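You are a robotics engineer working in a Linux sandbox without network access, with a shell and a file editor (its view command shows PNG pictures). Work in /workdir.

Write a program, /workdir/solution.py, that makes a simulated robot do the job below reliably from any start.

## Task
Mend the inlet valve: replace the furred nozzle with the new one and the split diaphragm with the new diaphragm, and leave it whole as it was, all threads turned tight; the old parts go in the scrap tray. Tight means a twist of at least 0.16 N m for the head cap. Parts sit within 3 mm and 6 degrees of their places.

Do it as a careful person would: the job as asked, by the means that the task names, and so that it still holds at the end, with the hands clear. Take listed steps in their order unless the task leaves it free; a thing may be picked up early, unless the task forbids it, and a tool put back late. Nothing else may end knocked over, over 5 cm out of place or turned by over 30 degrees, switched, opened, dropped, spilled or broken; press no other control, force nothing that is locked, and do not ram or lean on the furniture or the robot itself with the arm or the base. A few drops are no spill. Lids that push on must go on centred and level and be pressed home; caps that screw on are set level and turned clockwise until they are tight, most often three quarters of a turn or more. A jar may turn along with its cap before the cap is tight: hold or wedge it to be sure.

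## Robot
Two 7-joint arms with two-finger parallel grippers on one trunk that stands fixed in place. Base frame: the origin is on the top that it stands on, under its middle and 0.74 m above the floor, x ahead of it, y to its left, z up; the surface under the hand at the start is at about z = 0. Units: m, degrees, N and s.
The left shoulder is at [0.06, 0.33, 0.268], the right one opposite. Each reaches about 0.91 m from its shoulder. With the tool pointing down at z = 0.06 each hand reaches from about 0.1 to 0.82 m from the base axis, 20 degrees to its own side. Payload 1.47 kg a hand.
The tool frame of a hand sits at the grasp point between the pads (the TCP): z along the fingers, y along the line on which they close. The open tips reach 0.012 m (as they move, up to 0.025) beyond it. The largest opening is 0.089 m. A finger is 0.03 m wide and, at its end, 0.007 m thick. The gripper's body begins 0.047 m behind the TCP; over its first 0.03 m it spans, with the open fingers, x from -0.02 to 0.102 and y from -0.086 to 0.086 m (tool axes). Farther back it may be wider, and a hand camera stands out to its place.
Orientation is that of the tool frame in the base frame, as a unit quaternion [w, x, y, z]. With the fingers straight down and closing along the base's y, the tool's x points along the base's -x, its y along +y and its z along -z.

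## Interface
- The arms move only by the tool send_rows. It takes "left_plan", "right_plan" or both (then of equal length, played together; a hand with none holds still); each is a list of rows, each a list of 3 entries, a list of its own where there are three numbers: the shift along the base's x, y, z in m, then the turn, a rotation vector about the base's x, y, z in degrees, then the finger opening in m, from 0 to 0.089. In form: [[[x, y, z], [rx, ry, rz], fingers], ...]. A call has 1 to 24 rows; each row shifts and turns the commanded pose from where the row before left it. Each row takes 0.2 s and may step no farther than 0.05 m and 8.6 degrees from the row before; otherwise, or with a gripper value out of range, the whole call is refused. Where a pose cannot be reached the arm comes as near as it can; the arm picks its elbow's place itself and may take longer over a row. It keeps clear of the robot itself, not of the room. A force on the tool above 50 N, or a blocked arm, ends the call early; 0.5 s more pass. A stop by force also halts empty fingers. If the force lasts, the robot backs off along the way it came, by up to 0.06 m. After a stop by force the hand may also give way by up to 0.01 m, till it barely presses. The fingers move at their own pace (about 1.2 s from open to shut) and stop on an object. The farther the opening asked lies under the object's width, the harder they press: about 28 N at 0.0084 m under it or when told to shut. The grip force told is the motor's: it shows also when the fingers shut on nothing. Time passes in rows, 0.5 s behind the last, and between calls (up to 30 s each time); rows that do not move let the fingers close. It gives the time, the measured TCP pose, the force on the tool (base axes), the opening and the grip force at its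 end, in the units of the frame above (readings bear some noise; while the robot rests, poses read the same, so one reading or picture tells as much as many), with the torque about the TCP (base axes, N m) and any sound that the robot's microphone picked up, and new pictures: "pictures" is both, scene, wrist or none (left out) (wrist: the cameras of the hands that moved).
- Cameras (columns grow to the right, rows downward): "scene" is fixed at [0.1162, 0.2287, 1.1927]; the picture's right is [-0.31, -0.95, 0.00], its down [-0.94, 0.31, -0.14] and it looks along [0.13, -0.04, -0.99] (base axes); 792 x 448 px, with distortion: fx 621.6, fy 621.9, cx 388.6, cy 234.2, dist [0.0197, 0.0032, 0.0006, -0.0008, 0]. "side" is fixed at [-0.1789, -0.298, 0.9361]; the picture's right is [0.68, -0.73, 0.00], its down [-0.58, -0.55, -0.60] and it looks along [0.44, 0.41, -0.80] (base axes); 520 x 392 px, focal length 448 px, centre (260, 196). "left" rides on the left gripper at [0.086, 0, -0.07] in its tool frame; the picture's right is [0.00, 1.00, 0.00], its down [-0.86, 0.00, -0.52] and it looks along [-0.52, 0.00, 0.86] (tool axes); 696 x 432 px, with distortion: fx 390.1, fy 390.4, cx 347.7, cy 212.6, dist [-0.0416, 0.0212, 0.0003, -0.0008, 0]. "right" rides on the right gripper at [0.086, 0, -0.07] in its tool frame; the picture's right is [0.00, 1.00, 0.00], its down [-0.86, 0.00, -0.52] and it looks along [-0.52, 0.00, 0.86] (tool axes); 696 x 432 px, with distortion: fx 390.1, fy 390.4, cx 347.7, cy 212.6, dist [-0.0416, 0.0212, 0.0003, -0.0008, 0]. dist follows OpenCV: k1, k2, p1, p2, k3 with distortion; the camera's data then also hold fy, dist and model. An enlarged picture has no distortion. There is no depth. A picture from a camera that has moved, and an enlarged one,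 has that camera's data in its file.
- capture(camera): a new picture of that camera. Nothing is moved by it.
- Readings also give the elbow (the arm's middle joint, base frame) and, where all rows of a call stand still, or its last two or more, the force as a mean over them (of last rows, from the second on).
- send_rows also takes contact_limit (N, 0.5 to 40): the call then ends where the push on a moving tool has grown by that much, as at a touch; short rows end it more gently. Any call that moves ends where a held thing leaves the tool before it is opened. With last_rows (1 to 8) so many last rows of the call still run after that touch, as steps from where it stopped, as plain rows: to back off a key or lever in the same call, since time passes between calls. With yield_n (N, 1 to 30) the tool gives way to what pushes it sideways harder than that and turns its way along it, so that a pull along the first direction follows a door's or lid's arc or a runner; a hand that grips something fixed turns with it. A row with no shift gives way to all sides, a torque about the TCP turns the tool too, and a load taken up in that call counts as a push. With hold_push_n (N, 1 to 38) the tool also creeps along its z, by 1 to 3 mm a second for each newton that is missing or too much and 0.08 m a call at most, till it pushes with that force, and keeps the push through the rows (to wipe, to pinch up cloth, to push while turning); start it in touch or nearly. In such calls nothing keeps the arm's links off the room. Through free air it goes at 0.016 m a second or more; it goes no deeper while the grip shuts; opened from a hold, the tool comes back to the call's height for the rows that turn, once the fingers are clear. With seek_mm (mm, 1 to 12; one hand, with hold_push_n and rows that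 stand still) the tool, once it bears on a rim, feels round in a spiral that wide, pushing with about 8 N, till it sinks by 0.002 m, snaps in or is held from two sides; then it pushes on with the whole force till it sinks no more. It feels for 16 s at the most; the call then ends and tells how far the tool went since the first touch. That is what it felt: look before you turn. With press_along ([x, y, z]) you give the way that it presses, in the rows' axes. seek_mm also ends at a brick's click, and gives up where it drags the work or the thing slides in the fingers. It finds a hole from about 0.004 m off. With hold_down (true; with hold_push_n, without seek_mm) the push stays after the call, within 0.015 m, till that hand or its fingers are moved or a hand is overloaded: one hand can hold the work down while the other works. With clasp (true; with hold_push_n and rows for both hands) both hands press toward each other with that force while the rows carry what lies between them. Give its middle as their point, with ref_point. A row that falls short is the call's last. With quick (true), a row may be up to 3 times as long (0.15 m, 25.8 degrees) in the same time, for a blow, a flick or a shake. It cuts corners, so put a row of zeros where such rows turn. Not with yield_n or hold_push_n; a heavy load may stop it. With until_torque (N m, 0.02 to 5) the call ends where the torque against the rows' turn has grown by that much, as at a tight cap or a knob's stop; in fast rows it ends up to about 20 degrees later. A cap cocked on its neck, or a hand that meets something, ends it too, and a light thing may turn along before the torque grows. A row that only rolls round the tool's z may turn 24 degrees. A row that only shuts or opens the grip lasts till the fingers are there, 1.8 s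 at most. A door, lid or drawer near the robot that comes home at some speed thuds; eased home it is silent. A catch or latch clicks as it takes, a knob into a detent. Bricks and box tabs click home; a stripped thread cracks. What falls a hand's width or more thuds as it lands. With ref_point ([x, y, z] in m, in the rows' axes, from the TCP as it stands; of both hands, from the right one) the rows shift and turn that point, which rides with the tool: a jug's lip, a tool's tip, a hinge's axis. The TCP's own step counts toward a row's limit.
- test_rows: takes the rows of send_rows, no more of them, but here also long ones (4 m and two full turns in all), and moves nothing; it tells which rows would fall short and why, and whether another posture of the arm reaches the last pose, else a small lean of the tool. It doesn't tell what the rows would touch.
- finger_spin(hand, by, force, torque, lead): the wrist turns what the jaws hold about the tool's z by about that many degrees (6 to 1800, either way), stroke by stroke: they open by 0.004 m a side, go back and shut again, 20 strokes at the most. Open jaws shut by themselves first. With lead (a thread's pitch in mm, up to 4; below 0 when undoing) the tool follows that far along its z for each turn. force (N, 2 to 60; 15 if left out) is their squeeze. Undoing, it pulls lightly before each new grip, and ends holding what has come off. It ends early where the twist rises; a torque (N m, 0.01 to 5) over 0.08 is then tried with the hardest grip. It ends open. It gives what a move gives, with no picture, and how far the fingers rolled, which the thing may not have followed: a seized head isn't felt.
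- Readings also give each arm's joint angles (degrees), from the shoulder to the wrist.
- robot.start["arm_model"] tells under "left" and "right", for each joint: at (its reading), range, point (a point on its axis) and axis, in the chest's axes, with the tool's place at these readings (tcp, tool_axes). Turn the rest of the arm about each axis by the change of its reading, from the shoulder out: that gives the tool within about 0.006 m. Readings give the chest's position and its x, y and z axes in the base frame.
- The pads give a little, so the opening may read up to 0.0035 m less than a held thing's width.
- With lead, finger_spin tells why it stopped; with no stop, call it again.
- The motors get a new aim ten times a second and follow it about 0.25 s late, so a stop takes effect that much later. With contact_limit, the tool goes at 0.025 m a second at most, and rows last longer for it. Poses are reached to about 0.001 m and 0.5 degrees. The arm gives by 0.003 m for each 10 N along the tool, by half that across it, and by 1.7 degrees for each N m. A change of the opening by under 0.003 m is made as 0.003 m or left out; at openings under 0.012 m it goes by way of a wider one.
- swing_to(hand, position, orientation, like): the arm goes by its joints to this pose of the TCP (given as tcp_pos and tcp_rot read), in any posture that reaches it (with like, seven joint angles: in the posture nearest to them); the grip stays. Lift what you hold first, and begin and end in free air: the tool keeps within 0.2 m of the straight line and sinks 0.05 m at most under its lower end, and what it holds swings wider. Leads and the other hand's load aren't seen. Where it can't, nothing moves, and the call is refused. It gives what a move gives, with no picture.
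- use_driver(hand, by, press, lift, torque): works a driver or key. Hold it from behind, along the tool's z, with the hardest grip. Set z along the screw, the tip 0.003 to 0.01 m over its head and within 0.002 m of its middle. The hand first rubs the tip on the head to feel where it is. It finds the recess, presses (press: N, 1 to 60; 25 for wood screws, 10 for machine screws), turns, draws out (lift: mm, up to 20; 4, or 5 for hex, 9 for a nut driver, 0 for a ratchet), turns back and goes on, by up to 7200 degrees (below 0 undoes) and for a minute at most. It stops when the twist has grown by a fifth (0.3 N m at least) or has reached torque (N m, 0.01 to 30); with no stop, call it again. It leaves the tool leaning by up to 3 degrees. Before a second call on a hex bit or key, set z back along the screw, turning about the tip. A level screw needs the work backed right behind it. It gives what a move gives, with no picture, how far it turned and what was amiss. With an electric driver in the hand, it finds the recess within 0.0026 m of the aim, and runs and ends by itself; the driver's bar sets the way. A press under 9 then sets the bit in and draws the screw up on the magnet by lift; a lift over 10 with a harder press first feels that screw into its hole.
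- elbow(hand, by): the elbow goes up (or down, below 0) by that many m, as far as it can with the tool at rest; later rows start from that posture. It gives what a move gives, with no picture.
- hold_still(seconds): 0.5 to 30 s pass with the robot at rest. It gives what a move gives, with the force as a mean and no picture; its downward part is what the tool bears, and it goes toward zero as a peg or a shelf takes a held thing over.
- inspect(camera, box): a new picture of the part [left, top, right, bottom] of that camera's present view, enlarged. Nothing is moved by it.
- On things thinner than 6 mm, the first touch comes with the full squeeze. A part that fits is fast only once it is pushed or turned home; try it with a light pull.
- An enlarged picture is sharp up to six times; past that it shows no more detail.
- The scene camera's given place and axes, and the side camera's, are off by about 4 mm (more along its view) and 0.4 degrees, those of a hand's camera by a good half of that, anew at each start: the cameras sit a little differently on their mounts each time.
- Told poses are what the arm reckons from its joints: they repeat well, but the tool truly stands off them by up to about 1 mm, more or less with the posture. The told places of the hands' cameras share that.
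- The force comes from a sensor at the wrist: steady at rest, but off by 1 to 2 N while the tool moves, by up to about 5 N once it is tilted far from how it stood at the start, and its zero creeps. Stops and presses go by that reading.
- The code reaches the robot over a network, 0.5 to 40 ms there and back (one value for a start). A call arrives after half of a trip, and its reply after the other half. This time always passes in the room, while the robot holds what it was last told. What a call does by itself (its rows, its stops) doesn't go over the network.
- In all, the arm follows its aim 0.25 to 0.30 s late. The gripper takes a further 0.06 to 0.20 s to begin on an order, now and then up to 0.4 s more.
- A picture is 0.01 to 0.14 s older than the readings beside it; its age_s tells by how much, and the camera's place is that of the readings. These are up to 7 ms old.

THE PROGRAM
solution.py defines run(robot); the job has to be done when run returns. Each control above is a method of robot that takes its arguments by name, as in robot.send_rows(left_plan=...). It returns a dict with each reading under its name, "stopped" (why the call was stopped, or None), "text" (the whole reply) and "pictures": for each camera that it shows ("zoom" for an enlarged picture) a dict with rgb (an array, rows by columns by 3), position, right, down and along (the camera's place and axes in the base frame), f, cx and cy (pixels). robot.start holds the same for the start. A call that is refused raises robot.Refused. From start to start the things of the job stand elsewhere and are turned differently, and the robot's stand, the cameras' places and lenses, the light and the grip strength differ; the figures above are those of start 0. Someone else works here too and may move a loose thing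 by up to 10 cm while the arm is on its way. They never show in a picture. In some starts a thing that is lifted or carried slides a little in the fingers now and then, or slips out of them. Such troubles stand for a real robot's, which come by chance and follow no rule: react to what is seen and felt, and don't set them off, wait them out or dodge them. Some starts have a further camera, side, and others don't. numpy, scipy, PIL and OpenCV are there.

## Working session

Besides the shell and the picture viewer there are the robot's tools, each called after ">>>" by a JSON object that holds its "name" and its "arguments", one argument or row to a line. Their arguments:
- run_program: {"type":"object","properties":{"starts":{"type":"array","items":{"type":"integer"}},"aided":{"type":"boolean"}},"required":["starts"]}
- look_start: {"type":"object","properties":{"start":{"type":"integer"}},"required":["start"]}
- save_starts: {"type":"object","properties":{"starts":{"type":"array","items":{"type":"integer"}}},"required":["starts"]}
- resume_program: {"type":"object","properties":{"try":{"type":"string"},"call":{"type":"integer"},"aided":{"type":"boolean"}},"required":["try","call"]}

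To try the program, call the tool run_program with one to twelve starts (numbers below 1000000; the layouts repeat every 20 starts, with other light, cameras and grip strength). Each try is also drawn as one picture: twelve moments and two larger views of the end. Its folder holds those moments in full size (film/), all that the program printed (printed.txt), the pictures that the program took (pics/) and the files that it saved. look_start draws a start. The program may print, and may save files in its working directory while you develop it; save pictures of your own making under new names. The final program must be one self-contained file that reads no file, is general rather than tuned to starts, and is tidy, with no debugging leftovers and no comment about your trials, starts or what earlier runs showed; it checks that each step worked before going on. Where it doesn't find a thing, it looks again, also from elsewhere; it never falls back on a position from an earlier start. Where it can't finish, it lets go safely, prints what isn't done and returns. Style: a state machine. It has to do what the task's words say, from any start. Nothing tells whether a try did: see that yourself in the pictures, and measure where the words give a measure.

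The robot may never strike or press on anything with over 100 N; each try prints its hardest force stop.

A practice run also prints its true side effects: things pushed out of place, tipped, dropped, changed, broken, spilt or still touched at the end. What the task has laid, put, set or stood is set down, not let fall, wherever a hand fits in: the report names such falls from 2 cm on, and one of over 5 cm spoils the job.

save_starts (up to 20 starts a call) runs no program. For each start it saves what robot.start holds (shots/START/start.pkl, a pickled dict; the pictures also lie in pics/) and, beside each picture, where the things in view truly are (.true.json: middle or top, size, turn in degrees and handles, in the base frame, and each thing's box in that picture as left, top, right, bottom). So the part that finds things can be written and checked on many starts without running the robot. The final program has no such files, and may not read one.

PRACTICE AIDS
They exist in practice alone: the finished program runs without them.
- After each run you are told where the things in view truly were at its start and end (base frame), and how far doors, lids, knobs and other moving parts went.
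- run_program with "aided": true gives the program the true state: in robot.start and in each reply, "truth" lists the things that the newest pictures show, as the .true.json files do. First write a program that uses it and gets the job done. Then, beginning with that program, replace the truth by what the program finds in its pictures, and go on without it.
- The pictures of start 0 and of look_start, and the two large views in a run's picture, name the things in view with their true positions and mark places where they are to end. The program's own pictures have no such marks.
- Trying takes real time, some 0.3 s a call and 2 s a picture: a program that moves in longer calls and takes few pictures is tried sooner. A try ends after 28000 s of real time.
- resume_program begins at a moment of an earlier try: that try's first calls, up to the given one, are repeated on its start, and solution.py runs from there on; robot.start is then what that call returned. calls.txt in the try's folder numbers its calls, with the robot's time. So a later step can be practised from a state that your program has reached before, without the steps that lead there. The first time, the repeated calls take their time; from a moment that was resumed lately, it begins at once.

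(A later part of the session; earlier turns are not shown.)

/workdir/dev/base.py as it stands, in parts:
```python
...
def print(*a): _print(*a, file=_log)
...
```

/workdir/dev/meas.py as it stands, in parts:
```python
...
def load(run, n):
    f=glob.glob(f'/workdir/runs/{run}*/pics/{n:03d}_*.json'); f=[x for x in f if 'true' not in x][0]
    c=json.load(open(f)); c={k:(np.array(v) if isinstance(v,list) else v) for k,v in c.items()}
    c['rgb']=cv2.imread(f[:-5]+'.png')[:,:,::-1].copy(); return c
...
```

```bash
cd /workdir; cat dev/base.py; cat dev/e8.py; cat dev/meas.py dev/mont.py dev/last.sh
```

```text
import numpy as np, cv2, json, pickle
from scipy.spatial.transform import Rotation as Rot

_log = open('log.txt', 'w', buffering=1)
_print = print
def print(*a): _print(*a, file=_log)
DOWN = np.array([[-1., 0, 0], [0, 1, 0], [0, 0, -1]])
def Rz(a): return Rot.from_euler('z', a, degrees=True).as_matrix()
def Ry(a): return Rot.from_euler('y', a, degrees=True).as_matrix()
def Rx(a): return Rot.from_euler('x', a, degrees=True).as_matrix()
def q2R(q): return Rot.from_quat([q[1], q[2], q[3], q[0]]).as_matrix()
def R2q(R):
    x, y, z, w = Rot.from_matrix(R).as_quat(); return [w, x, y, z]

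class Bot:
    def __init__(s, robot):
        s.r = robot; s.last = robot.start
        s.g = {h: (0.089 if robot.start[h+'_grip_force'] < 1 else 0.0) for h in ('left', 'right')}
        s.cmd = {h: (s.pos(h), s.rot(h)) for h in ('left', 'right')}
        for h in ('left', 'right'):
            if robot.start[h+'_grip_force'] < 1: s.g[h] = min(0.089, robot.start[h+'_grip_width'])
    def sync(s, h): s.cmd[h] = (s.pos(h), s.rot(h))
    def pos(s, h): return np.array(s.last[h+'_tcp_pos'])
    def rot(s, h): return q2R(s.last[h+'_tcp_rot'])
    def up(s, r):
        if 'left_tcp_pos' in r: s.last = r
        return r
    def show(s, h, tag=''):
        l = s.last
        e = Rot.from_matrix(s.rot(h) @ DOWN.T).as_euler('zyx', degrees=True)
        print(f"{tag:12s} t={l['time_s']} {h} p={l[h+'_tcp_pos']} d={np.round((s.pos(h)-s.cmd[h][0])*1000,1).tolist()} e={np.round(e,1).tolist()} F={l[h+'_ft_force']} T={l[h+'_torque']} w={l[h+'_grip_width']} gf={l[h+'_grip_force']} J={l[h+'_joint angles']} stop={l['stopped']}")
    def move(s, h, p=None, R=None, g=None, step=0.03, astep=8.0, **kw):
        p0, R0 = s.cmd[h]
        p = p0 if p is None else np.array(p, float)
        R = R0 if R is None else R
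        if g is not None: s.g[h] = g
        rv = Rot.from_matrix(R @ R0.T).as_rotvec(degrees=True)
        n = max(1, int(np.ceil(max(np.linalg.norm(p-p0)/step, np.linalg.norm(rv)/astep))))
        rows = []; pc, Rc = p0.copy(), R0
        for i in range(1, n+1):
            dp = np.round(p0+(p-p0)*i/n-pc, 4)
            Ri = Rot.from_rotvec(rv*i/n, degrees=True).as_matrix() @ R0
            dr = np.round(Rot.from_matrix(Ri @ Rc.T).as_rotvec(degrees=True), 1)
            pc = pc+dp; Rc = Rot.from_rotvec(dr, degrees=True).as_matrix() @ Rc
            rows.append([dp.tolist(), dr.tolist(), s.g[h]])
        for i in range(0, n, 24):
            r = s.up(s.r.send_rows(**{h+'_plan': rows[i:i+24]}, **kw))
            if r['stopped']: print('STOP', r['stopped']); s.sync(h); return r
        p, R = pc, Rc
        s.cmd[h] = (p, R)
        return r
    def grip(s, h, g):
        s.g[h] = g
        return s.up(s.r.send_rows(**{h+'_plan': [[[0,0,0],[0,0,0],g]]}))
    def cap(s, cam): return s.r.capture(camera=cam)['pictures'][cam]
    def zoom(s, cam, box): return s.r.inspect(camera=cam, box=[int(b) for b in box])['pictures']['zoom']

def project(c, P):
    d = np.atleast_2d(P) - c['position']
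    x = d @ c['right'] / (d @ c['along']); y = d @ c['down'] / (d @ c['along'])
    if 'dist' in c:
        k1, k2, p1, p2, k3 = c['dist']; r2 = x*x+y*y; k = 1+k1*r2+k2*r2**2+k3*r2**3
        x, y = x*k+2*p1*x*y+p2*(r2+2*x*x), y*k+p1*(r2+2*y*y)+2*p2*x*y
    return np.stack([c['cx']+c['f']*x, c['cy']+c.get('fy', c['f'])*y], -1)

def truth(r, name):
    t = r['truth']
    t = t['things'] if isinstance(t, dict) else t
    return [x for x in t if x['name'] == name]

def zoom_at(b, cam, P, half, c=None):
    c = c or b.cap(cam)
    u, v = project(c, P)[0]
    H, W = c['rgb'].shape[:2]
    hw, hh = half, half*H/W
    u = np.clip(u, hw, W-hw); v = np.clip(v, hh, H-hh)
    return b.zoom(cam, [u-hw, v-hh, u+hw, v+hh])

def tp(robot, h, *names):
    r = robot.capture(camera=h)
    for x in r['truth']:
        if not names or x['name'] in names: print('   T', x['name'], x.get('centre'), x['size'], x['yaw'], x.get('tilt'), x.get('foot_top_z'))
    return r['pictures'][h]
def run(robot):
    b = Bot(robot); h='right'
    T={}
    def upd(cam='scene'):
        r=robot.capture(camera=cam)
        for x in r['truth']:
            if 'centre' in x or x['name'] not in T:
                c=np.array(x.get('centre',x.get('top')))
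                if x['name'] in T and x['name']!=held[0] and np.linalg.norm(T[x['name']]['c'][:2]-c[:2])>0.004: print('  MOVED',x['name'],T[x['name']]['c'],c,b.last['time_s'])
                T[x['name']]=dict(x,c=c)
    held=[None]
    for hh,sg in (('left',1),('right',-1)):
        p=b.pos(hh); b.move(hh,[p[0],p[1],0.42])
    def swing(hh,p,R,like):
        r=b.up(robot.swing_to(hand=hh,position=p,orientation=R2q(R),like=like)); b.cmd[hh]=(np.array(p,float),R); b.show(hh,'swing')
    swing('left',[0.20,0.62,0.42],Rz(180)@DOWN,[-64,-20,0,90,0,100,-64])
    swing('right',[0.38,-0.33,0.42],Rz(-90)@DOWN,[0,-20,0,90,0,100,-90])
    upd()
    V=T['head cap']['c'].copy(); V[2]=0
    def at(x,y,z): return V+[x,y,z]
    def spot(rad):
        best=None
        for x in np.arange(0.14,0.5,0.01):
            for y in np.arange(-0.3,0.1,0.01):
                if np.hypot(x-0.06,y+0.33)<0.27 or np.hypot(x,y)<0.22: continue
                d=np.hypot(max(abs(x-V[0])-0.04,0),max(abs(y-V[1]+0.08)-0.12,0))-0.03
                for n,t in T.items():
                    if t['c'][2]>0.1 and n!='leaflet': continue
                    if n=='leaflet': d=min(d,np.hypot(max(abs(x-t['c'][0])-0.12,0),max(abs(y-t['c'][1])-0.22,0))-0.04)
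                    else: d=min(d,np.hypot(x-t['c'][0],y-t['c'][1])-max(t['size'][:2])/2)
                if best is None or d>best[0]: best=(d,x,y)
        print('spot',np.round(best,3))
        return np.array([best[1],best[2],0])
    def rel(n,tag):
        upd(h); t=T[n]
        print('  ',tag,n,np.round((t['c']-b.pos(h))*1000),t['yaw'],t.get('tilt'),'w',b.last[h+'_grip_width'],'t',b.last['time_s'])
    def mv(*a,**k):
        r=b.move(h,*a,**k)
        if r['stopped'] and 'as much as' not in r['stopped']: print('  !!',r['stopped'], r['text'].split('chest axes')[1][50:], b.pos(h))
    def carry(n,dest,z,op):
        held[0]=n
        p=b.cmd[h][0]; mv([p[0],p[1],0.25]); rel(n,'lifted')
        mv([dest[0],dest[1],0.25]); rel(n,'over')
        mv([dest[0],dest[1],z+0.012]); rel(n,'low')
        mv([dest[0],dest[1],z-0.005],step=0.002,contact_limit=2); b.grip(h,op)
        mv([dest[0],dest[1],0.25]); upd(h); print('   put',T[n]['c']-dest,T[n].get('tilt')); held[0]=None
    R9=Rz(-90)@DOWN
    mv(at(-0.026,-0.06,0.27),DOWN,g=0.03); upd(h); mv(at(-0.026,-0.06,0.197)); b.grip(h,0.0); mv(at(-0.061,-0.06,0.197),step=0.005); held[0]='pivot pin'; rel('pivot pin','got')
    carry('pivot pin',spot(0.03),0.028,0.03)
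    mv(at(0,-0.145,0.25),R9,g=0.075); mv(at(0,-0.145,0.155)); b.grip(h,0.044); rel('float arm','got')
    carry('float arm',spot(0.1),0.045,0.075)
    z=0.154
    mv(at(0,0,0.25),Rz(-138)@DOWN,g=0.062); mv(at(0,0,z))
    for k in range(16):
        b.grip(h,0.04); z+=0.00065; mv(at(0,0,z),Rz(-44)@DOWN,astep=23)
        if k<15: b.grip(h,0.06); mv(None,Rz(-138)@DOWN,astep=23)
    rel('head cap','got'); carry('head cap',spot(0.03),0.042,0.064)
    tr=T['scrap tray']['c']*[1,1,0]
    mv(at(0,0,0.25),R9,g=0.028); upd(h); mv(at(0,0,0.171)); b.grip(h,0.004); rel('split diaphragm','got'); carry('split diaphragm',tr+[0.03,0.02,0],0.034,0.028)
    mv(at(0,0,0.25),R9,g=0.054); mv(at(0,0,0.153)); b.grip(h,0.03); rel('seat ring','got'); carry('seat ring',spot(0.03),0.031,0.054)
    mv(at(0,0,0.25),R9,g=0.03); mv(at(0,0,0.154)); b.grip(h,0.004); rel('furred nozzle','got'); carry('furred nozzle',tr+[0.03,-0.02,0],0.045,0.03)
    upd()
import sys, json, glob, numpy as np, cv2
sys.path.insert(0,'/workdir/src')
def load(run, n):
    f=glob.glob(f'/workdir/runs/{run}*/pics/{n:03d}_*.json'); f=[x for x in f if 'true' not in x][0]
    c=json.load(open(f)); c={k:(np.array(v) if isinstance(v,list) else v) for k,v in c.items()}
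    c['rgb']=cv2.imread(f[:-5]+'.png')[:,:,::-1].copy(); return c
def ray(c,u,v):
    K=np.array([[c['f'],0,c['cx']],[0,c.get('fy',c['f']),c['cy']],[0,0,1]])
    x,y=cv2.undistortPoints(np.array([[[u,v]]],float),K,c.get('dist',np.zeros(5)))[0,0]
    return c['along']+x*c['right']+y*c['down']
def hit(c,u,v,axis,val):
    d=ray(c,u,v); t=(val-c['position'][axis])/d[axis]; return c['position']+t*d
import sys, cv2, numpy as np, glob
# usage: mont.py dir cols scale n1 n2 ...
d=sys.argv[1]; cols=int(sys.argv[2]); sc=float(sys.argv[3])
ims=[]
for n in sys.argv[4:]:
    f=sorted(glob.glob(f'{d}/{n}*.png')) or sorted(glob.glob(f'{d}/pics/{int(n):03d}_*.png'))
    im=cv2.imread(f[0]); im=cv2.resize(im,(int(696*sc),int(432*sc)),interpolation=cv2.INTER_AREA)
    cv2.putText(im,f[0].split('/')[-1],(4,14),0,0.45,(0,255,255),1); ims.append(im)
while len(ims)%cols: ims.append(ims[0]*0)
cv2.imwrite('/tmp/a.png',np.vstack([np.hstack(ims[i:i+cols]) for i in range(0,len(ims),cols)]))
#!/bin/bash
d=$(ls -d /workdir/runs/* | tail -1); echo $d
grep -v ^STOP $d/log.txt | sed 's/ J=.*stop=/ /; s/stopped in row/row/; s/(right hand).*//; s/(left hand).*//; s/ None$//' | cut -c1-${2:-170} | head -${1:-60}; ls $d/pics | grep png | sed 's/.png//' | tr '\n' ' '; tail -1 $d/calls.txt
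```

```bash
cd /workdir; ls runs/003_start0/pics | tr '\n' ' '; python3 dev/mont.py runs/003_start0 2 1.0 52 55 60 62 68 71; cp /tmp/a.png /tmp/a1.png; python3 dev/mont.py runs/003_start0 2 1.0 53 56 61 63 69 72; cp /tmp/a.png /tmp/a2.png
```

```text
000_left.json 000_left.png 000_right.json 000_right.png 000_scene.json 000_scene.png 000_side.json 000_side.png 005_left.json 005_left.png 006_zoom.json 006_zoom.png 007_zoom.json 007_zoom.png 013_right.json 013_right.png 018_right.json 018_right.png 023_right.json 023_right.png 028_right.json 028_right.png 033_right.json 033_right.png 038_right.json 038_right.png 042_right.json 042_right.png 047_right.json 047_right.png 052_right.json 052_right.png 053_zoom.json 053_zoom.png 055_right.json 055_right.png 056_zoom.json 056_zoom.png 060_right.json 060_right.png 061_zoom.json 061_zoom.png 062_right.json 062_right.png 063_zoom.json 063_zoom.png 068_right.json 068_right.png 069_zoom.json 069_zoom.png 071_right.json 071_right.png 072_zoom.json 072_zoom.png 
```

View /tmp/a1.png

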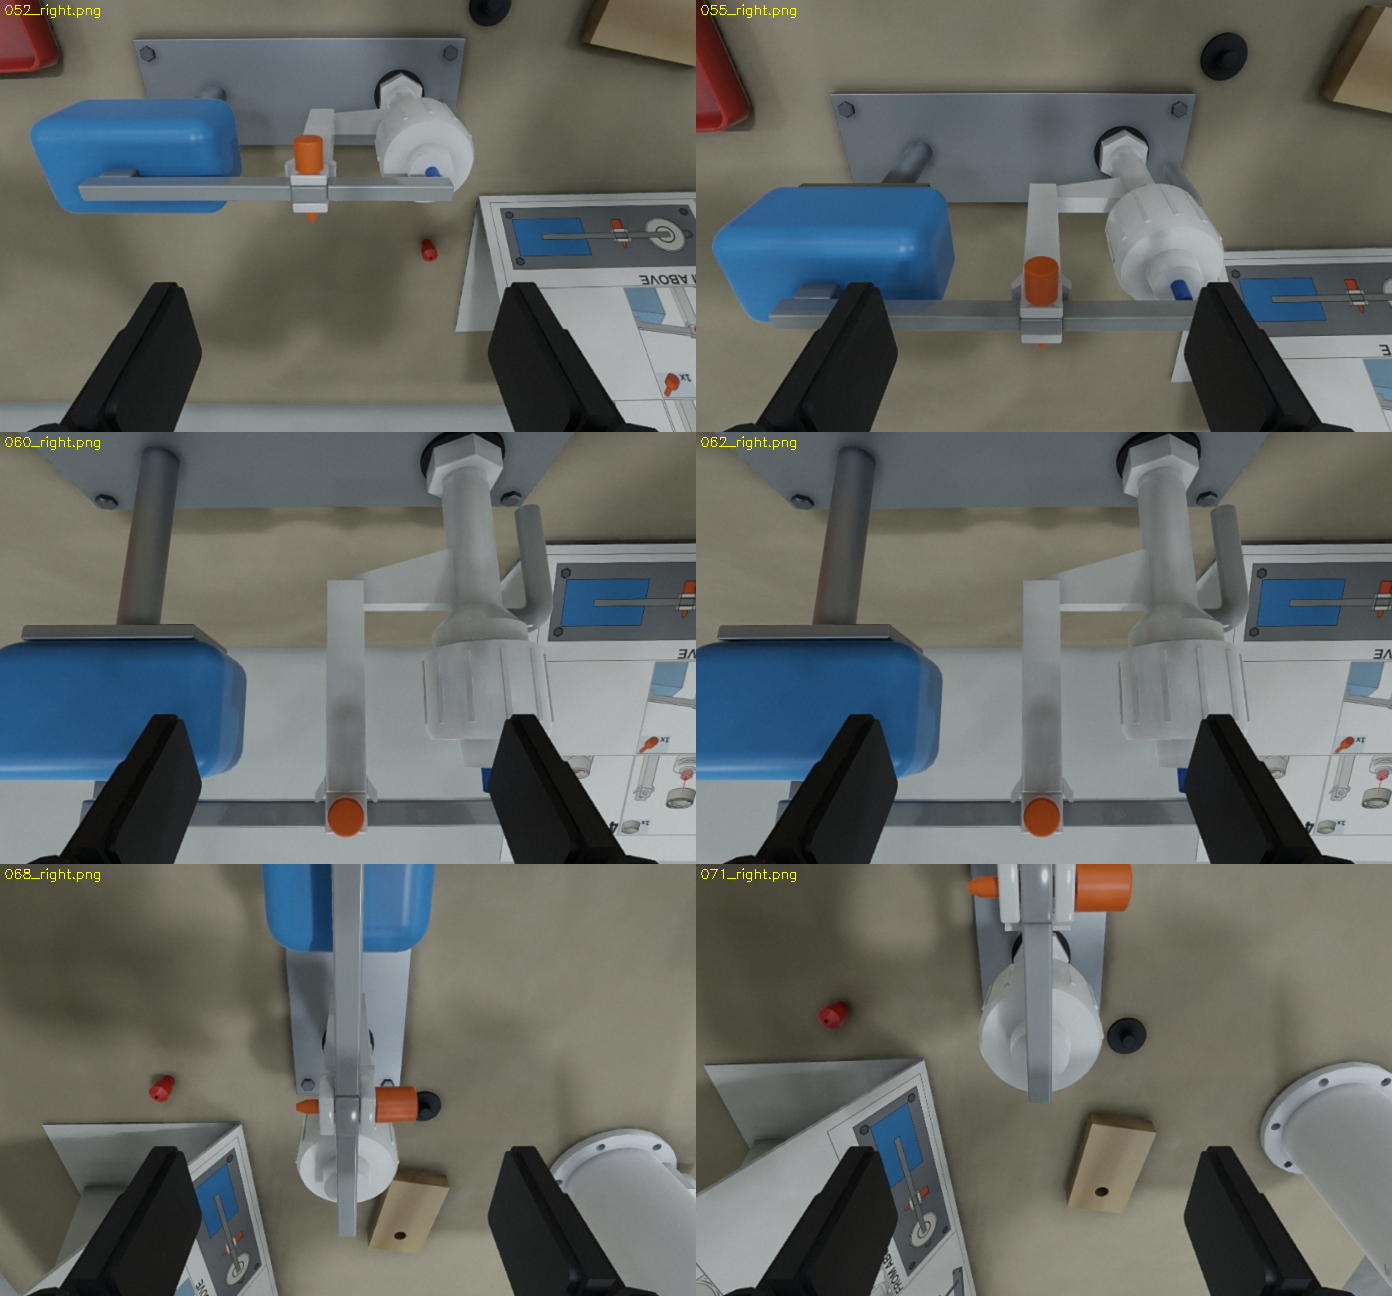

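View /tmp/a2.png

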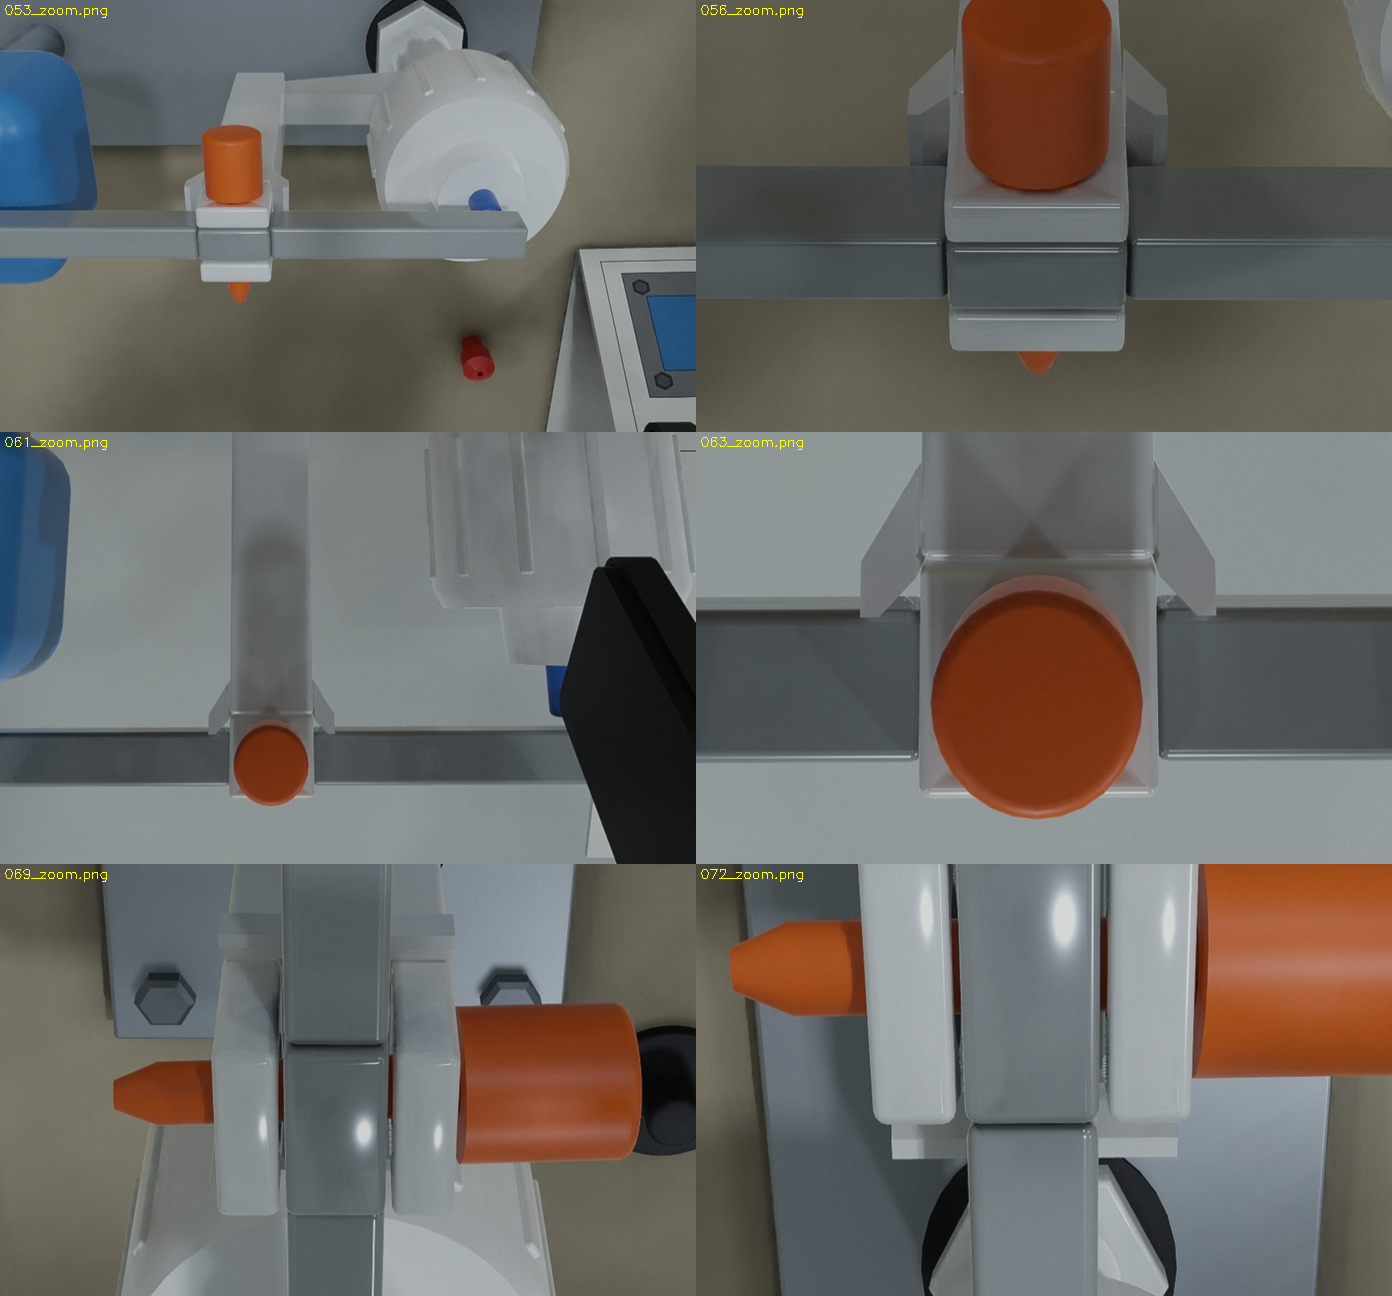

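```bash
cd /workdir; for r in 004 005 006 007 008 009; do echo $r $(ls runs/${r}_start0/pics | grep png | sed 's/.png//' | tr '\n' ' '); done; python3 dev/mont.py runs/004_start0 2 1.0 35 39 51 57; cp /tmp/a.png /tmp/a1.png; python3 dev/mont.py runs/007_start0 2 1.0 225 240 247 255 258 274; cp /tmp/a.png /tmp/a2.png
```

```text
004 000_left 000_right 000_scene 000_side 007_left 009_left 012_left 014_left 018_left 023_right 025_right 035_right 036_zoom 038_right 039_zoom 045_right 047_right 051_right 053_right 057_right 064_right 067_right 068_zoom
005 073_right 081_right 089_right 098_right 107_right
006 077_right 086_right 095_right 103_right 112_right 120_right 129_right 137_right 145_right 153_right 161_right 169_right 176_right 184_right 192_right 200_right 205_right 213_right 214_zoom 216_right 217_zoom
007 225_right 226_zoom 233_right 240_right 246_right 247_zoom 249_right 250_zoom 254_right 255_zoom 257_right 258_zoom 268_right 270_right 271_zoom 273_right 274_zoom
008 291_right 292_zoom 296_right 299_right 302_right 311_right 314_right 322_right 326_right 335_right 338_right 343_right 348_right 354_right 359_right 365_right 370_right 375_right 381_right 386_right 391_right 397_right 402_right 407_right 413_right 418_right
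009 424_right 435_right 438_right 446_right 449_right 452_right 459_right 460_zoom 463_right 467_right
```

View /tmp/a1.png

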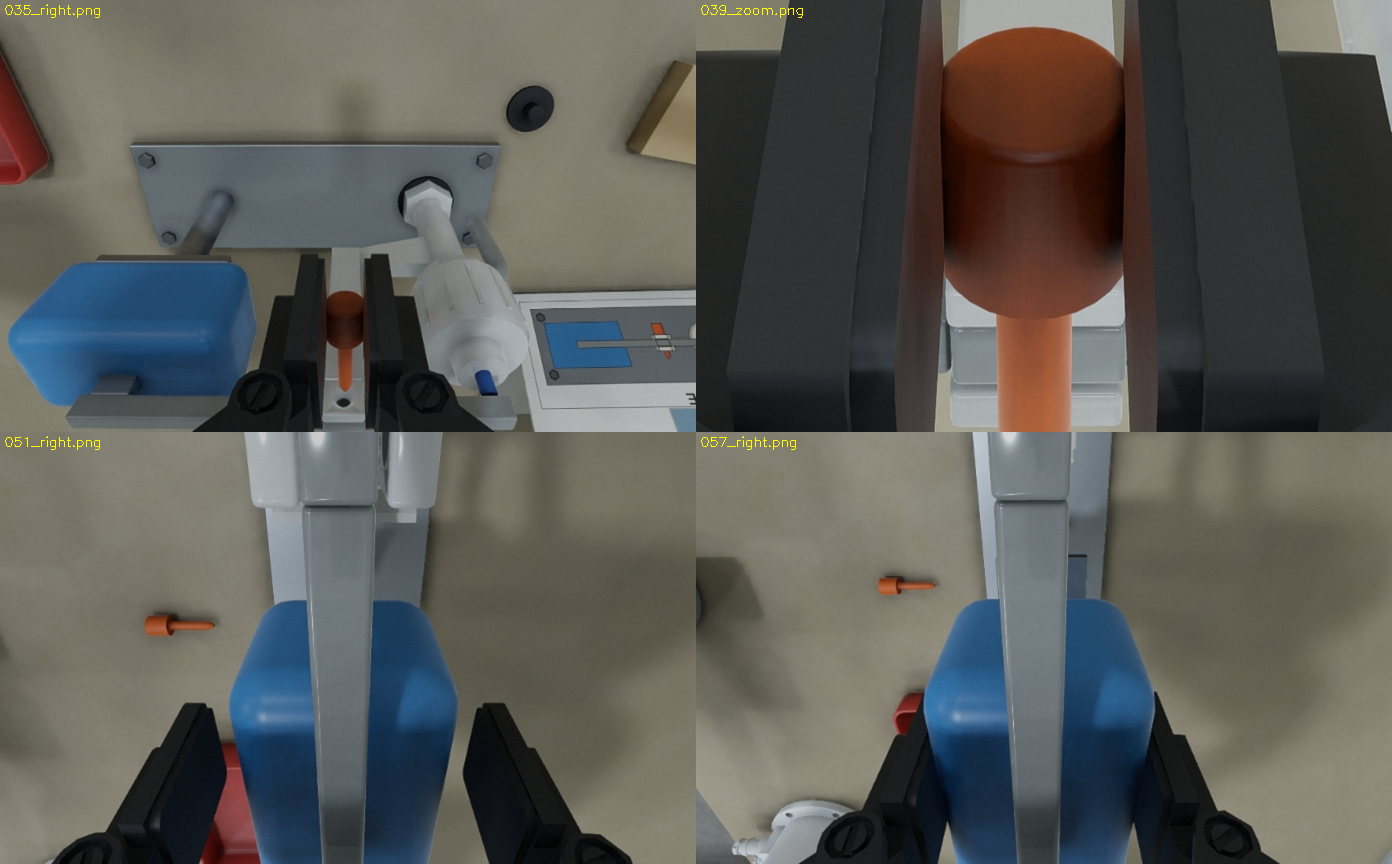

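View /tmp/a2.png

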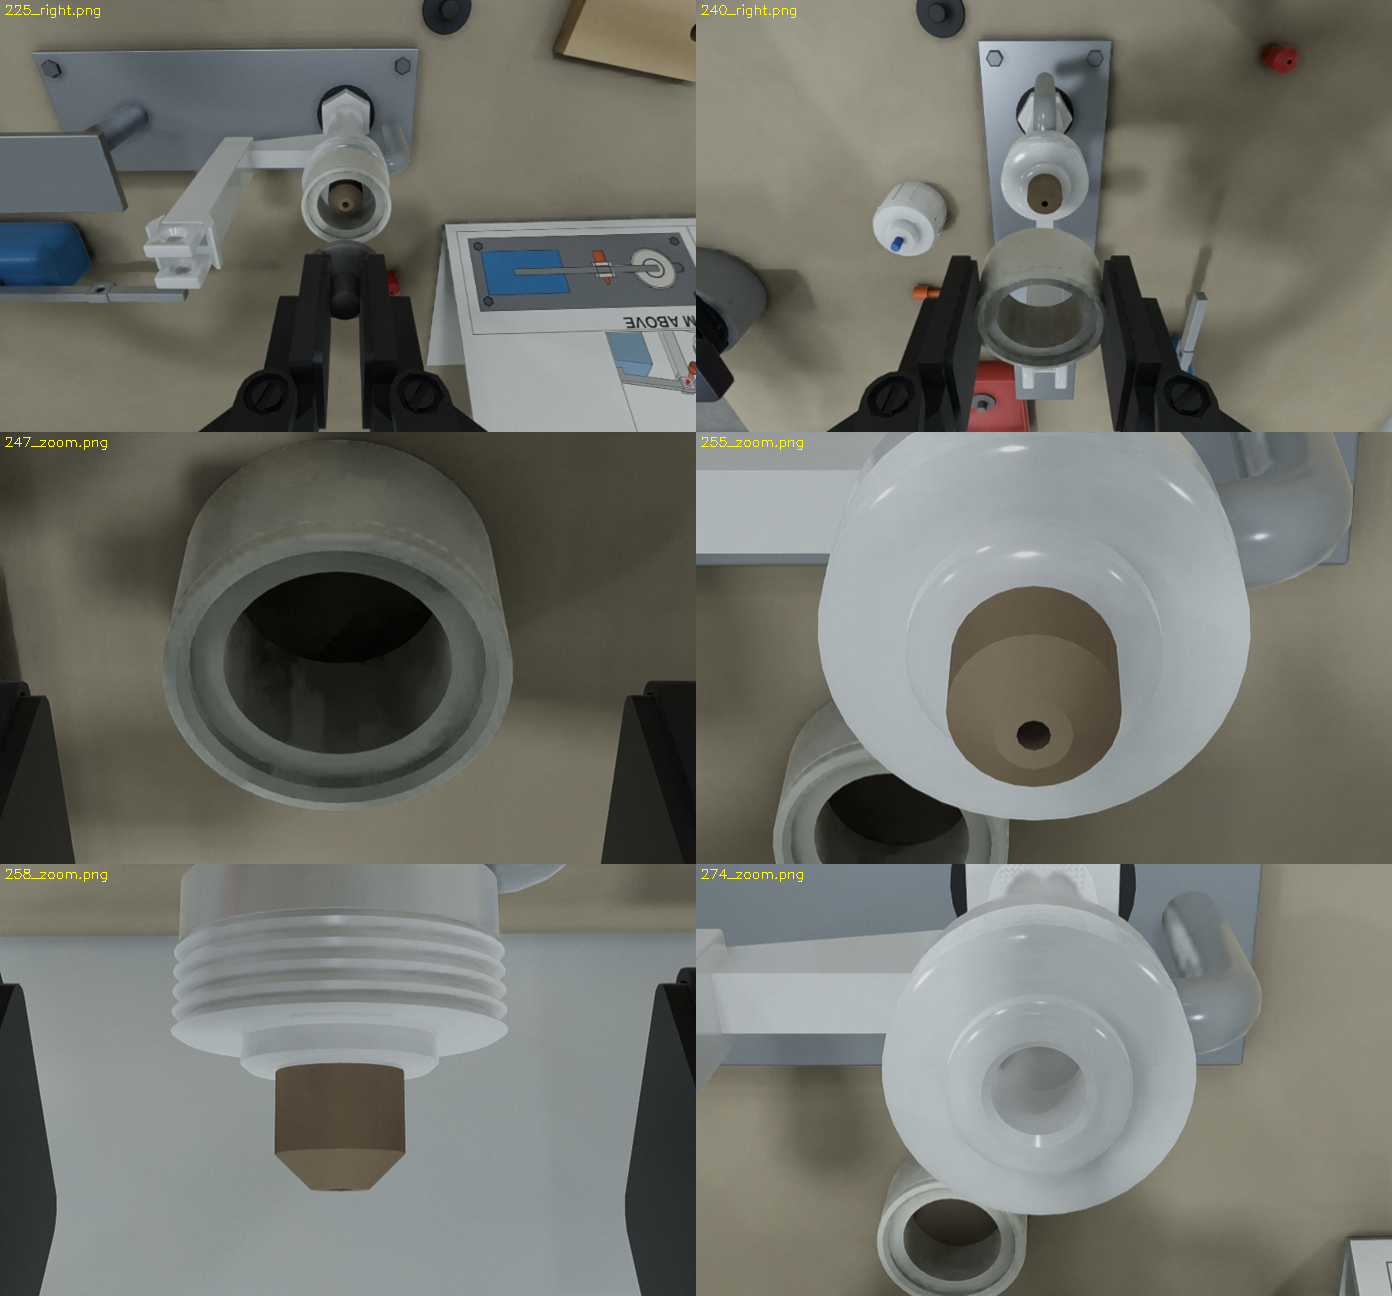

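```bash
cd /workdir; python3 -c "
import pickle,numpy as np
for n in (0,1):
    s=pickle.load(open(f'shots/{n}/start.pkl','rb'))
    print(s.keys())
    for h in ('left','right'):
        m=s['arm_model'][h]
        for k,v in m.items():
            if k=='joints':
                for j in v: print(h,j)
            else: print(h,k,v)
    p=s['pictures']['right']; print({k:v for k,v in p.items() if k!='rgb'})
    print({k:v for k,v in s.items() if k not in ('pictures','arm_model','text')})
    if n==0: continue
" | cut -c1-900; cat runs/003_start0/pics/053_zoom.json; for n in $(seq 0 19); do python3 -c "
import pickle
s=pickle.load(open('shots/$n/start.pkl','rb'))
print($n, s['left_tcp_pos'], s['right_tcp_pos'], s['chest position'], s['chest axes'][0], s['left_grip_width'], s['right_grip_width'], round(s['pictures']['right']['f'],1))"; done
```

```text
dict_keys(['stopped', 'text', 'time_s', 'left_tcp_pos', 'left_tcp_rot', 'left_ft_force', 'left_torque', 'left_grip_width', 'left_grip_force', 'left_joint angles', 'left_elbow', 'right_tcp_pos', 'right_tcp_rot', 'right_ft_force', 'right_torque', 'right_grip_width', 'right_grip_force', 'right_joint angles', 'right_elbow', 'chest position', 'chest axes', 'pictures', 'arm_model'])
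left at [-94.0, -13.67, 26.85, 96.37, 6.12, 95.83, 112.87]
left range [[-175.0, 175.0], [-116.0, 118.0], [-175.0, 175.0], [-3.0, 181.0], [-175.0, 175.0], [-95.0, 178.0], [-175.0, 175.0]]
left point [[0.06, 0.33, 0.0], [0.06, 0.33, 0.0], [0.0648, 0.2609, 0.2847], [0.0853, 0.308, 0.2958], [0.2221, 0.6116, 0.4073], [0.2221, 0.6116, 0.4073], [0.2515, 0.6817, 0.3103]]
left axis [[0.0, 0.0, -1.0], [-0.9976, -0.0698, 0.0], [-0.0165, 0.2357, -0.9717], [-0.9207, 0.3755, 0.1067], [-0.3858, -0.917, -0.1018], [-0.9218, 0.3877, 0.0007], [0.0006, -0.0005, 1.0]]
left slides [False, False, False, False, False, False, False]
left tcp [0.2514, 0.6818, 0.1605]
left tool_axes [[-1.0, -0.0009, 0.0006], [-0.0009, 1.0, 0.0005], [-0.0006, 0.0005, -1.0]]
right at [18.16, 10.55, 19.32, 81.3, -3.56, 88.86, -142.76]
right range [[-175.0, 175.0], [-116.0, 118.0], [-175.0, 175.0], [-3.0, 181.0], [-175.0, 175.0], [-95.0, 178.0], [-175.0, 175.0]]
right point [[0.06, -0.33, 0.0], [0.06, -0.33, 0.0], [0.111, -0.3133, 0.2881], [0.1519, -0.2816, 0.279], [0.4286, -0.077, 0.3488], [0.4286, -0.077, 0.3488], [0.489, -0.0312, 0.2516]]
right axis [[0.0, 0.0, 1.0], [-0.3117, 0.9502, 0.0], [0.174, 0.0571, 0.9831], [-0.6031, 0.7953, 0.0606], [0.7958, 0.6052, -0.0221], [-0.6053, 0.796, -0.0014], [-0.0009, -0.0024, -1.0]]
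right slides [False, False, False, False, False, False, False]
right tcp [0.4889, -0.0316, 0.1018]
right tool_axes [[-1.0, -0.0003, 0.0009], [-0.0003, 1.0, -0.0024], [-0.0009, -0.0024, -1.0]]
{'position': array([ 0.4035, -0.031 ,  0.4405]), 'right': array([ 1.0e-04,  1.0e+00, -1.7e-03]), 'down': array([8.565e-01, 8.000e-04, 5.163e-01]), 'along': array([ 0.5163, -0.0015, -0.8565]), 'f': 390.1, 'cx': 347.7, 'cy': 212.6, 'fy': 390.4, 'dist': array([-0.0416,  0.0212,  0.0003, -0.0008,  0.    ]), 'model': 'radial', 'age_s': 0.045}
{'stopped': None, 'time_s': 0.0, 'left_tcp_pos': [0.251, 0.6818, 0.4286], 'left_tcp_rot': [0.0, -0.001, 1.0, 0.0], 'left_ft_force': [0.0, 0.0, 0.0], 'left_torque': [0.0, 0.0, 0.0], 'left_grip_width': 0.0888, 'left_grip_force': 0.0, 'left_joint angles': [-94.0, -13.7, 26.8, 96.4, 6.1, 95.8, 112.9], 'left_elbow': [0.0851, 0.3079, 0.5639], 'right_tcp_pos': [0.4889, -0.0314, 0.3697], 'right_tcp_rot': [0.0, 0.0, 1.0, -0.001], 'right_ft_force': [0.0, 0.0, 0.0], 'right_torque': [0.0, 0.0, 0.0], 'right_grip_width': 0.0888, 'right_grip_force': 0.0, 'right_joint angles': [18.2, 10.6, 19.3, 81.3, -3.6, 88.9, -142.8], 'right_elbow': [0.152, -0.2819, 0.5471], 'chest position': [0.0, 0.0001, 0.2681], 'chest axes': [[1.0, 0.0004, 0.0], [-0.0004, 1.0, 0.0], [0.0, 0.0, 1.0]]}
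dict_keys(['stopped', 'text', 'time_s', 'left_tcp_pos', 'left_tcp_rot', 'left_ft_force', 'left_torque', 'left_grip_width', 'left_grip_force', 'left_joint angles', 'left_elbow', 'right_tcp_pos', 'right_tcp_rot', 'right_ft_force', 'right_torque', 'right_grip_width', 'right_grip_force', 'right_joint angles', 'right_elbow', 'chest position', 'chest axes', 'pictures', 'arm_model'])
left at [32.26, -0.67, 10.66, 82.26, 0.14, 98.4, -137.09]
left range [[-175.0, 175.0], [-116.0, 118.0], [-175.0, 175.0], [-3.0, 181.0], [-175.0, 175.0], [-95.0, 178.0], [-175.0, 175.0]]
left point [[0.06, 0.33, 0.0], [0.06, 0.33, 0.0], [0.0571, 0.3318, 0.293], [0.0956, 0.2961, 0.2936], [0.3352, 0.0729, 0.4203], [0.3352, 0.0729, 0.4203], [0.3908, 0.0211, 0.3233]]
left axis [[0.0, 0.0, -1.0], [0.5337, 0.8457, 0.0], [0.0099, -0.0062, -0.9999], [0.6809, 0.7323, 0.0022], [-0.7243, 0.6739, -0.146], [0.6812, 0.7321, -0.0002], [0.0002, 0.0, 1.0]]
left slides [False, False, False, False, False, False, False]
left tcp [0.3908, 0.0211, 0.1735]
left tool_axes [[-1.0, 0.0005, 0.0002], [0.0005, 1.0, 0.0], [-0.0002, 0.0, -1.0]]
right at [108.84, -38.36, -79.01, 90.33, -37.84, 96.52, -152.3]
right range [[-175.0, 175.0], [-116.0, 118.0], [-175.0, 175.0], [-3.0, 181.0], [-175.0, 175.0], [-95.0, 178.0], [-175.0, 175.0]]
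right point [[0.06, -0.33, 0.0], [0.06, -0.33, 0.0], [0.1187, -0.5021, 0.2298], [0.165, -0.478, 0.236], [0.4822, -0.3651, 0.3358], [0.4822, -0.3651, 0.3358], [0.5495, -0.3298, 0.2388]]
right axis [[0.0, 0.0, 1.0], [-0.9464, -0.323, 0.0], [0.2004, -0.5873, 0.7842], [-0.429, 0.667, 0.6092], [0.8796, 0.4619, 0.1138], [-0.4649, 0.8854, -0.0003], [0.0003, -0.0002, -1.0]]
right slides [False, False, False, False, False, False, False]
right tcp [0.5495, -0.3298, 0.089]
right tool_axes [[-1.0, -0.0001, -0.0003], [-0.0001, 1.0, -0.0002], [0.0003, -0.0002, -1.0]]
{'position': array([ 0.4638, -0.3295,  0.4275]), 'right': array([0.0016, 1.    , 0.001 ]), 'down': array([ 0.8548, -0.0019,  0.5191]), 'along': array([ 5.191e-01,  1.000e-04, -8.548e-01]), 'f': 390.1, 'cx': 347.7, 'cy': 212.6, 'fy': 390.4, 'dist': array([-0.0416,  0.0212,  0.0003, -0.0008,  0.    ]), 'model': 'radial', 'age_s': 0.022}
{'stopped': None, 'time_s': 0.0, 'left_tcp_pos': [0.3909, 0.0213, 0.4415], 'left_tcp_rot': [0.0, 0.0, 1.0, 0.0], 'left_ft_force': [0.0, 0.0, 0.0], 'left_torque': [0.0, 0.0, 0.0], 'left_grip_width': 0.0887, 'left_grip_force': 0.1, 'left_joint angles': [32.3, -0.7, 10.7, 82.3, 0.1, 98.4, -137.1], 'left_elbow': [0.096, 0.296, 0.562], 'right_tcp_pos': [0.5494, -0.3297, 0.357], 'right_tcp_rot': [0.0, 0.0, 1.0, 0.0], 'right_ft_force': [0.0, 0.0, 0.0], 'right_torque': [0.0, 0.0, 0.0], 'right_grip_width': 0.0887, 'right_grip_force': 0.1, 'right_joint angles': [108.8, -38.4, -79.0, 90.3, -37.8, 96.5, -152.3], 'right_elbow': [0.165, -0.4781, 0.5041], 'chest position': [-0.0001, 0.0, 0.2682], 'chest axes': [[1.0, 0.0, 0.0], [0.0, 1.0, 0.0], [0.0, 0.0, 1.0]]}
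{"position": [0.2451, 0.1325, 0.3405], "right": [-0.0002, 1.0, -0.0057], "down": [0.8567, 0.0031, 0.516], "along": [0.516, -0.0048, -0.8566], "f": 789.1, "cx": 311.7, "cy": 283.0, "age_s": 0.036}0 [0.251, 0.6818, 0.4286] [0.4889, -0.0314, 0.3697] [0.0, 0.0001, 0.2681] [1.0, 0.0004, 0.0] 0.0888 0.0888 390.1
1 [0.3909, 0.0213, 0.4415] [0.5494, -0.3297, 0.357] [-0.0001, 0.0, 0.2682] [1.0, 0.0, 0.0] 0.0887 0.0887 390.1
2 [0.3367, 0.2002, 0.3631] [0.3821, -0.0856, 0.3776] [-0.0001, 0.0, 0.268] [1.0, 0.0, 0.0] 0.0888 0.0888 390.1
3 [0.377, 0.1063, 0.4485] [0.3582, -0.1593, 0.4457] [-0.0, 0.0001, 0.2681] [1.0, 0.0004, 0.0] 0.0887 0.0887 390.1
4 [0.3896, 0.0385, 0.3387] [0.3243, -0.3305, 0.4178] [-0.0001, -0.0, 0.268] [1.0, 0.0004, 0.0] 0.0888 0.0888 390.1
5 [0.3445, 0.309, 0.3824] [0.3157, -0.0518, 0.3738] [-0.0, 0.0, 0.268] [1.0, 0.0, 0.0] 0.0887 0.0887 390.1
6 [0.3297, 0.2116, 0.4633] [0.3894, -0.0401, 0.4606] [0.0, 0.0, 0.268] [1.0, 0.0004, 0.0] 0.0888 0.0888 390.1
7 [0.3587, 0.1586, 0.458] [0.3721, -0.1218, 0.3954] [-0.0, -0.0, 0.2679] [1.0, 0.0, 0.0] 0.0887 0.0887 390.1
8 [0.3785, 0.1008, 0.4402] [0.327, -0.3302, 0.357] [0.0001, -0.0001, 0.2678] [1.0, 0.0, 0.0] 0.0888 0.0888 390.1
9 [0.3186, -0.0285, 0.4279] [0.356, -0.3937, 0.418] [0.0001, 0.0, 0.2681] [1.0, 0.0, 0.0] 0.0887 0.0887 390.1
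10 [0.288, 0.2654, 0.4555] [0.3915, -0.0167, 0.4209] [0.0, -0.0, 0.2679] [1.0, 0.0004, 0.0] 0.0888 0.0888 390.1
11 [0.4558, 0.0781, 0.37] [0.289, -0.265, 0.4154] [-0.0001, 0.0, 0.2681] [1.0, 0.0004, 0.0] 0.0889 0.0889 390.1
12 [0.3625, 0.1486, 0.3898] [0.3394, -0.1955, 0.3688] [-0.0, 0.0001, 0.2679] [1.0, 0.0004, 0.0] 0.0889 0.0889 390.1
13 [0.3642, 0.4049, 0.3919] [0.3205, 0.004, 0.4577] [0.0002, -0.0002, 0.268] [1.0, 0.0004, 0.0] 0.0888 0.0888 390.1
14 [0.3584, 0.157, 0.4548] [0.3639, -0.1432, 0.4082] [-0.0001, 0.0001, 0.2679] [1.0, 0.0004, 0.0] 0.0888 0.0888 390.1
15 [0.3666, 0.1374, 0.415] [0.3533, -0.168, 0.4203] [-0.0, 0.0, 0.2678] [1.0, 0.0004, 0.0] 0.089 0.089 390.1
16 [0.3554, 0.1638, 0.3711] [0.4338, -0.3304, 0.3704] [0.0, -0.0, 0.2681] [1.0, 0.0, 0.0] 0.0887 0.0887 390.1
17 [0.3532, 0.1696, 0.4592] [0.3268, -0.3293, 0.3564] [0.0, -0.0001, 0.2681] [1.0, 0.0, 0.0] 0.0889 0.0889 390.1
18 [0.3576, 0.3573, 0.3706] [0.3899, -0.0384, 0.4514] [-0.0, -0.0, 0.268] [1.0, 0.0, 0.0] 0.0889 0.0889 390.1
19 [0.3871, -0.0603, 0.3394] [0.3911, -0.4246, 0.4183] [-0.0, 0.0001, 0.268] [1.0, 0.0, 0.0] 0.0888 0.0888 390.1
```

```bash
cd /workdir; python3 dev/mont.py runs/004_start0 2 1.0 7 9 14 18; cp /tmp/a.png /tmp/a1.png; python3 - <<'E'
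import cv2,numpy as np
ims=[]
for n in (13,28,38,42):
    im=cv2.imread(f'/workdir/runs/003_start0/pics/{n:03d}_right.png')[230:432,30:380]
    im=(255*(im/255.)**0.5).astype(np.uint8)
    ims.append(cv2.resize(im,None,fx=2,fy=2,interpolation=cv2.INTER_CUBIC))
cv2.imwrite('/tmp/a2.png',np.vstack([np.hstack(ims[:2]),np.hstack(ims[2:])]))
E
```

```text
(no output)
```

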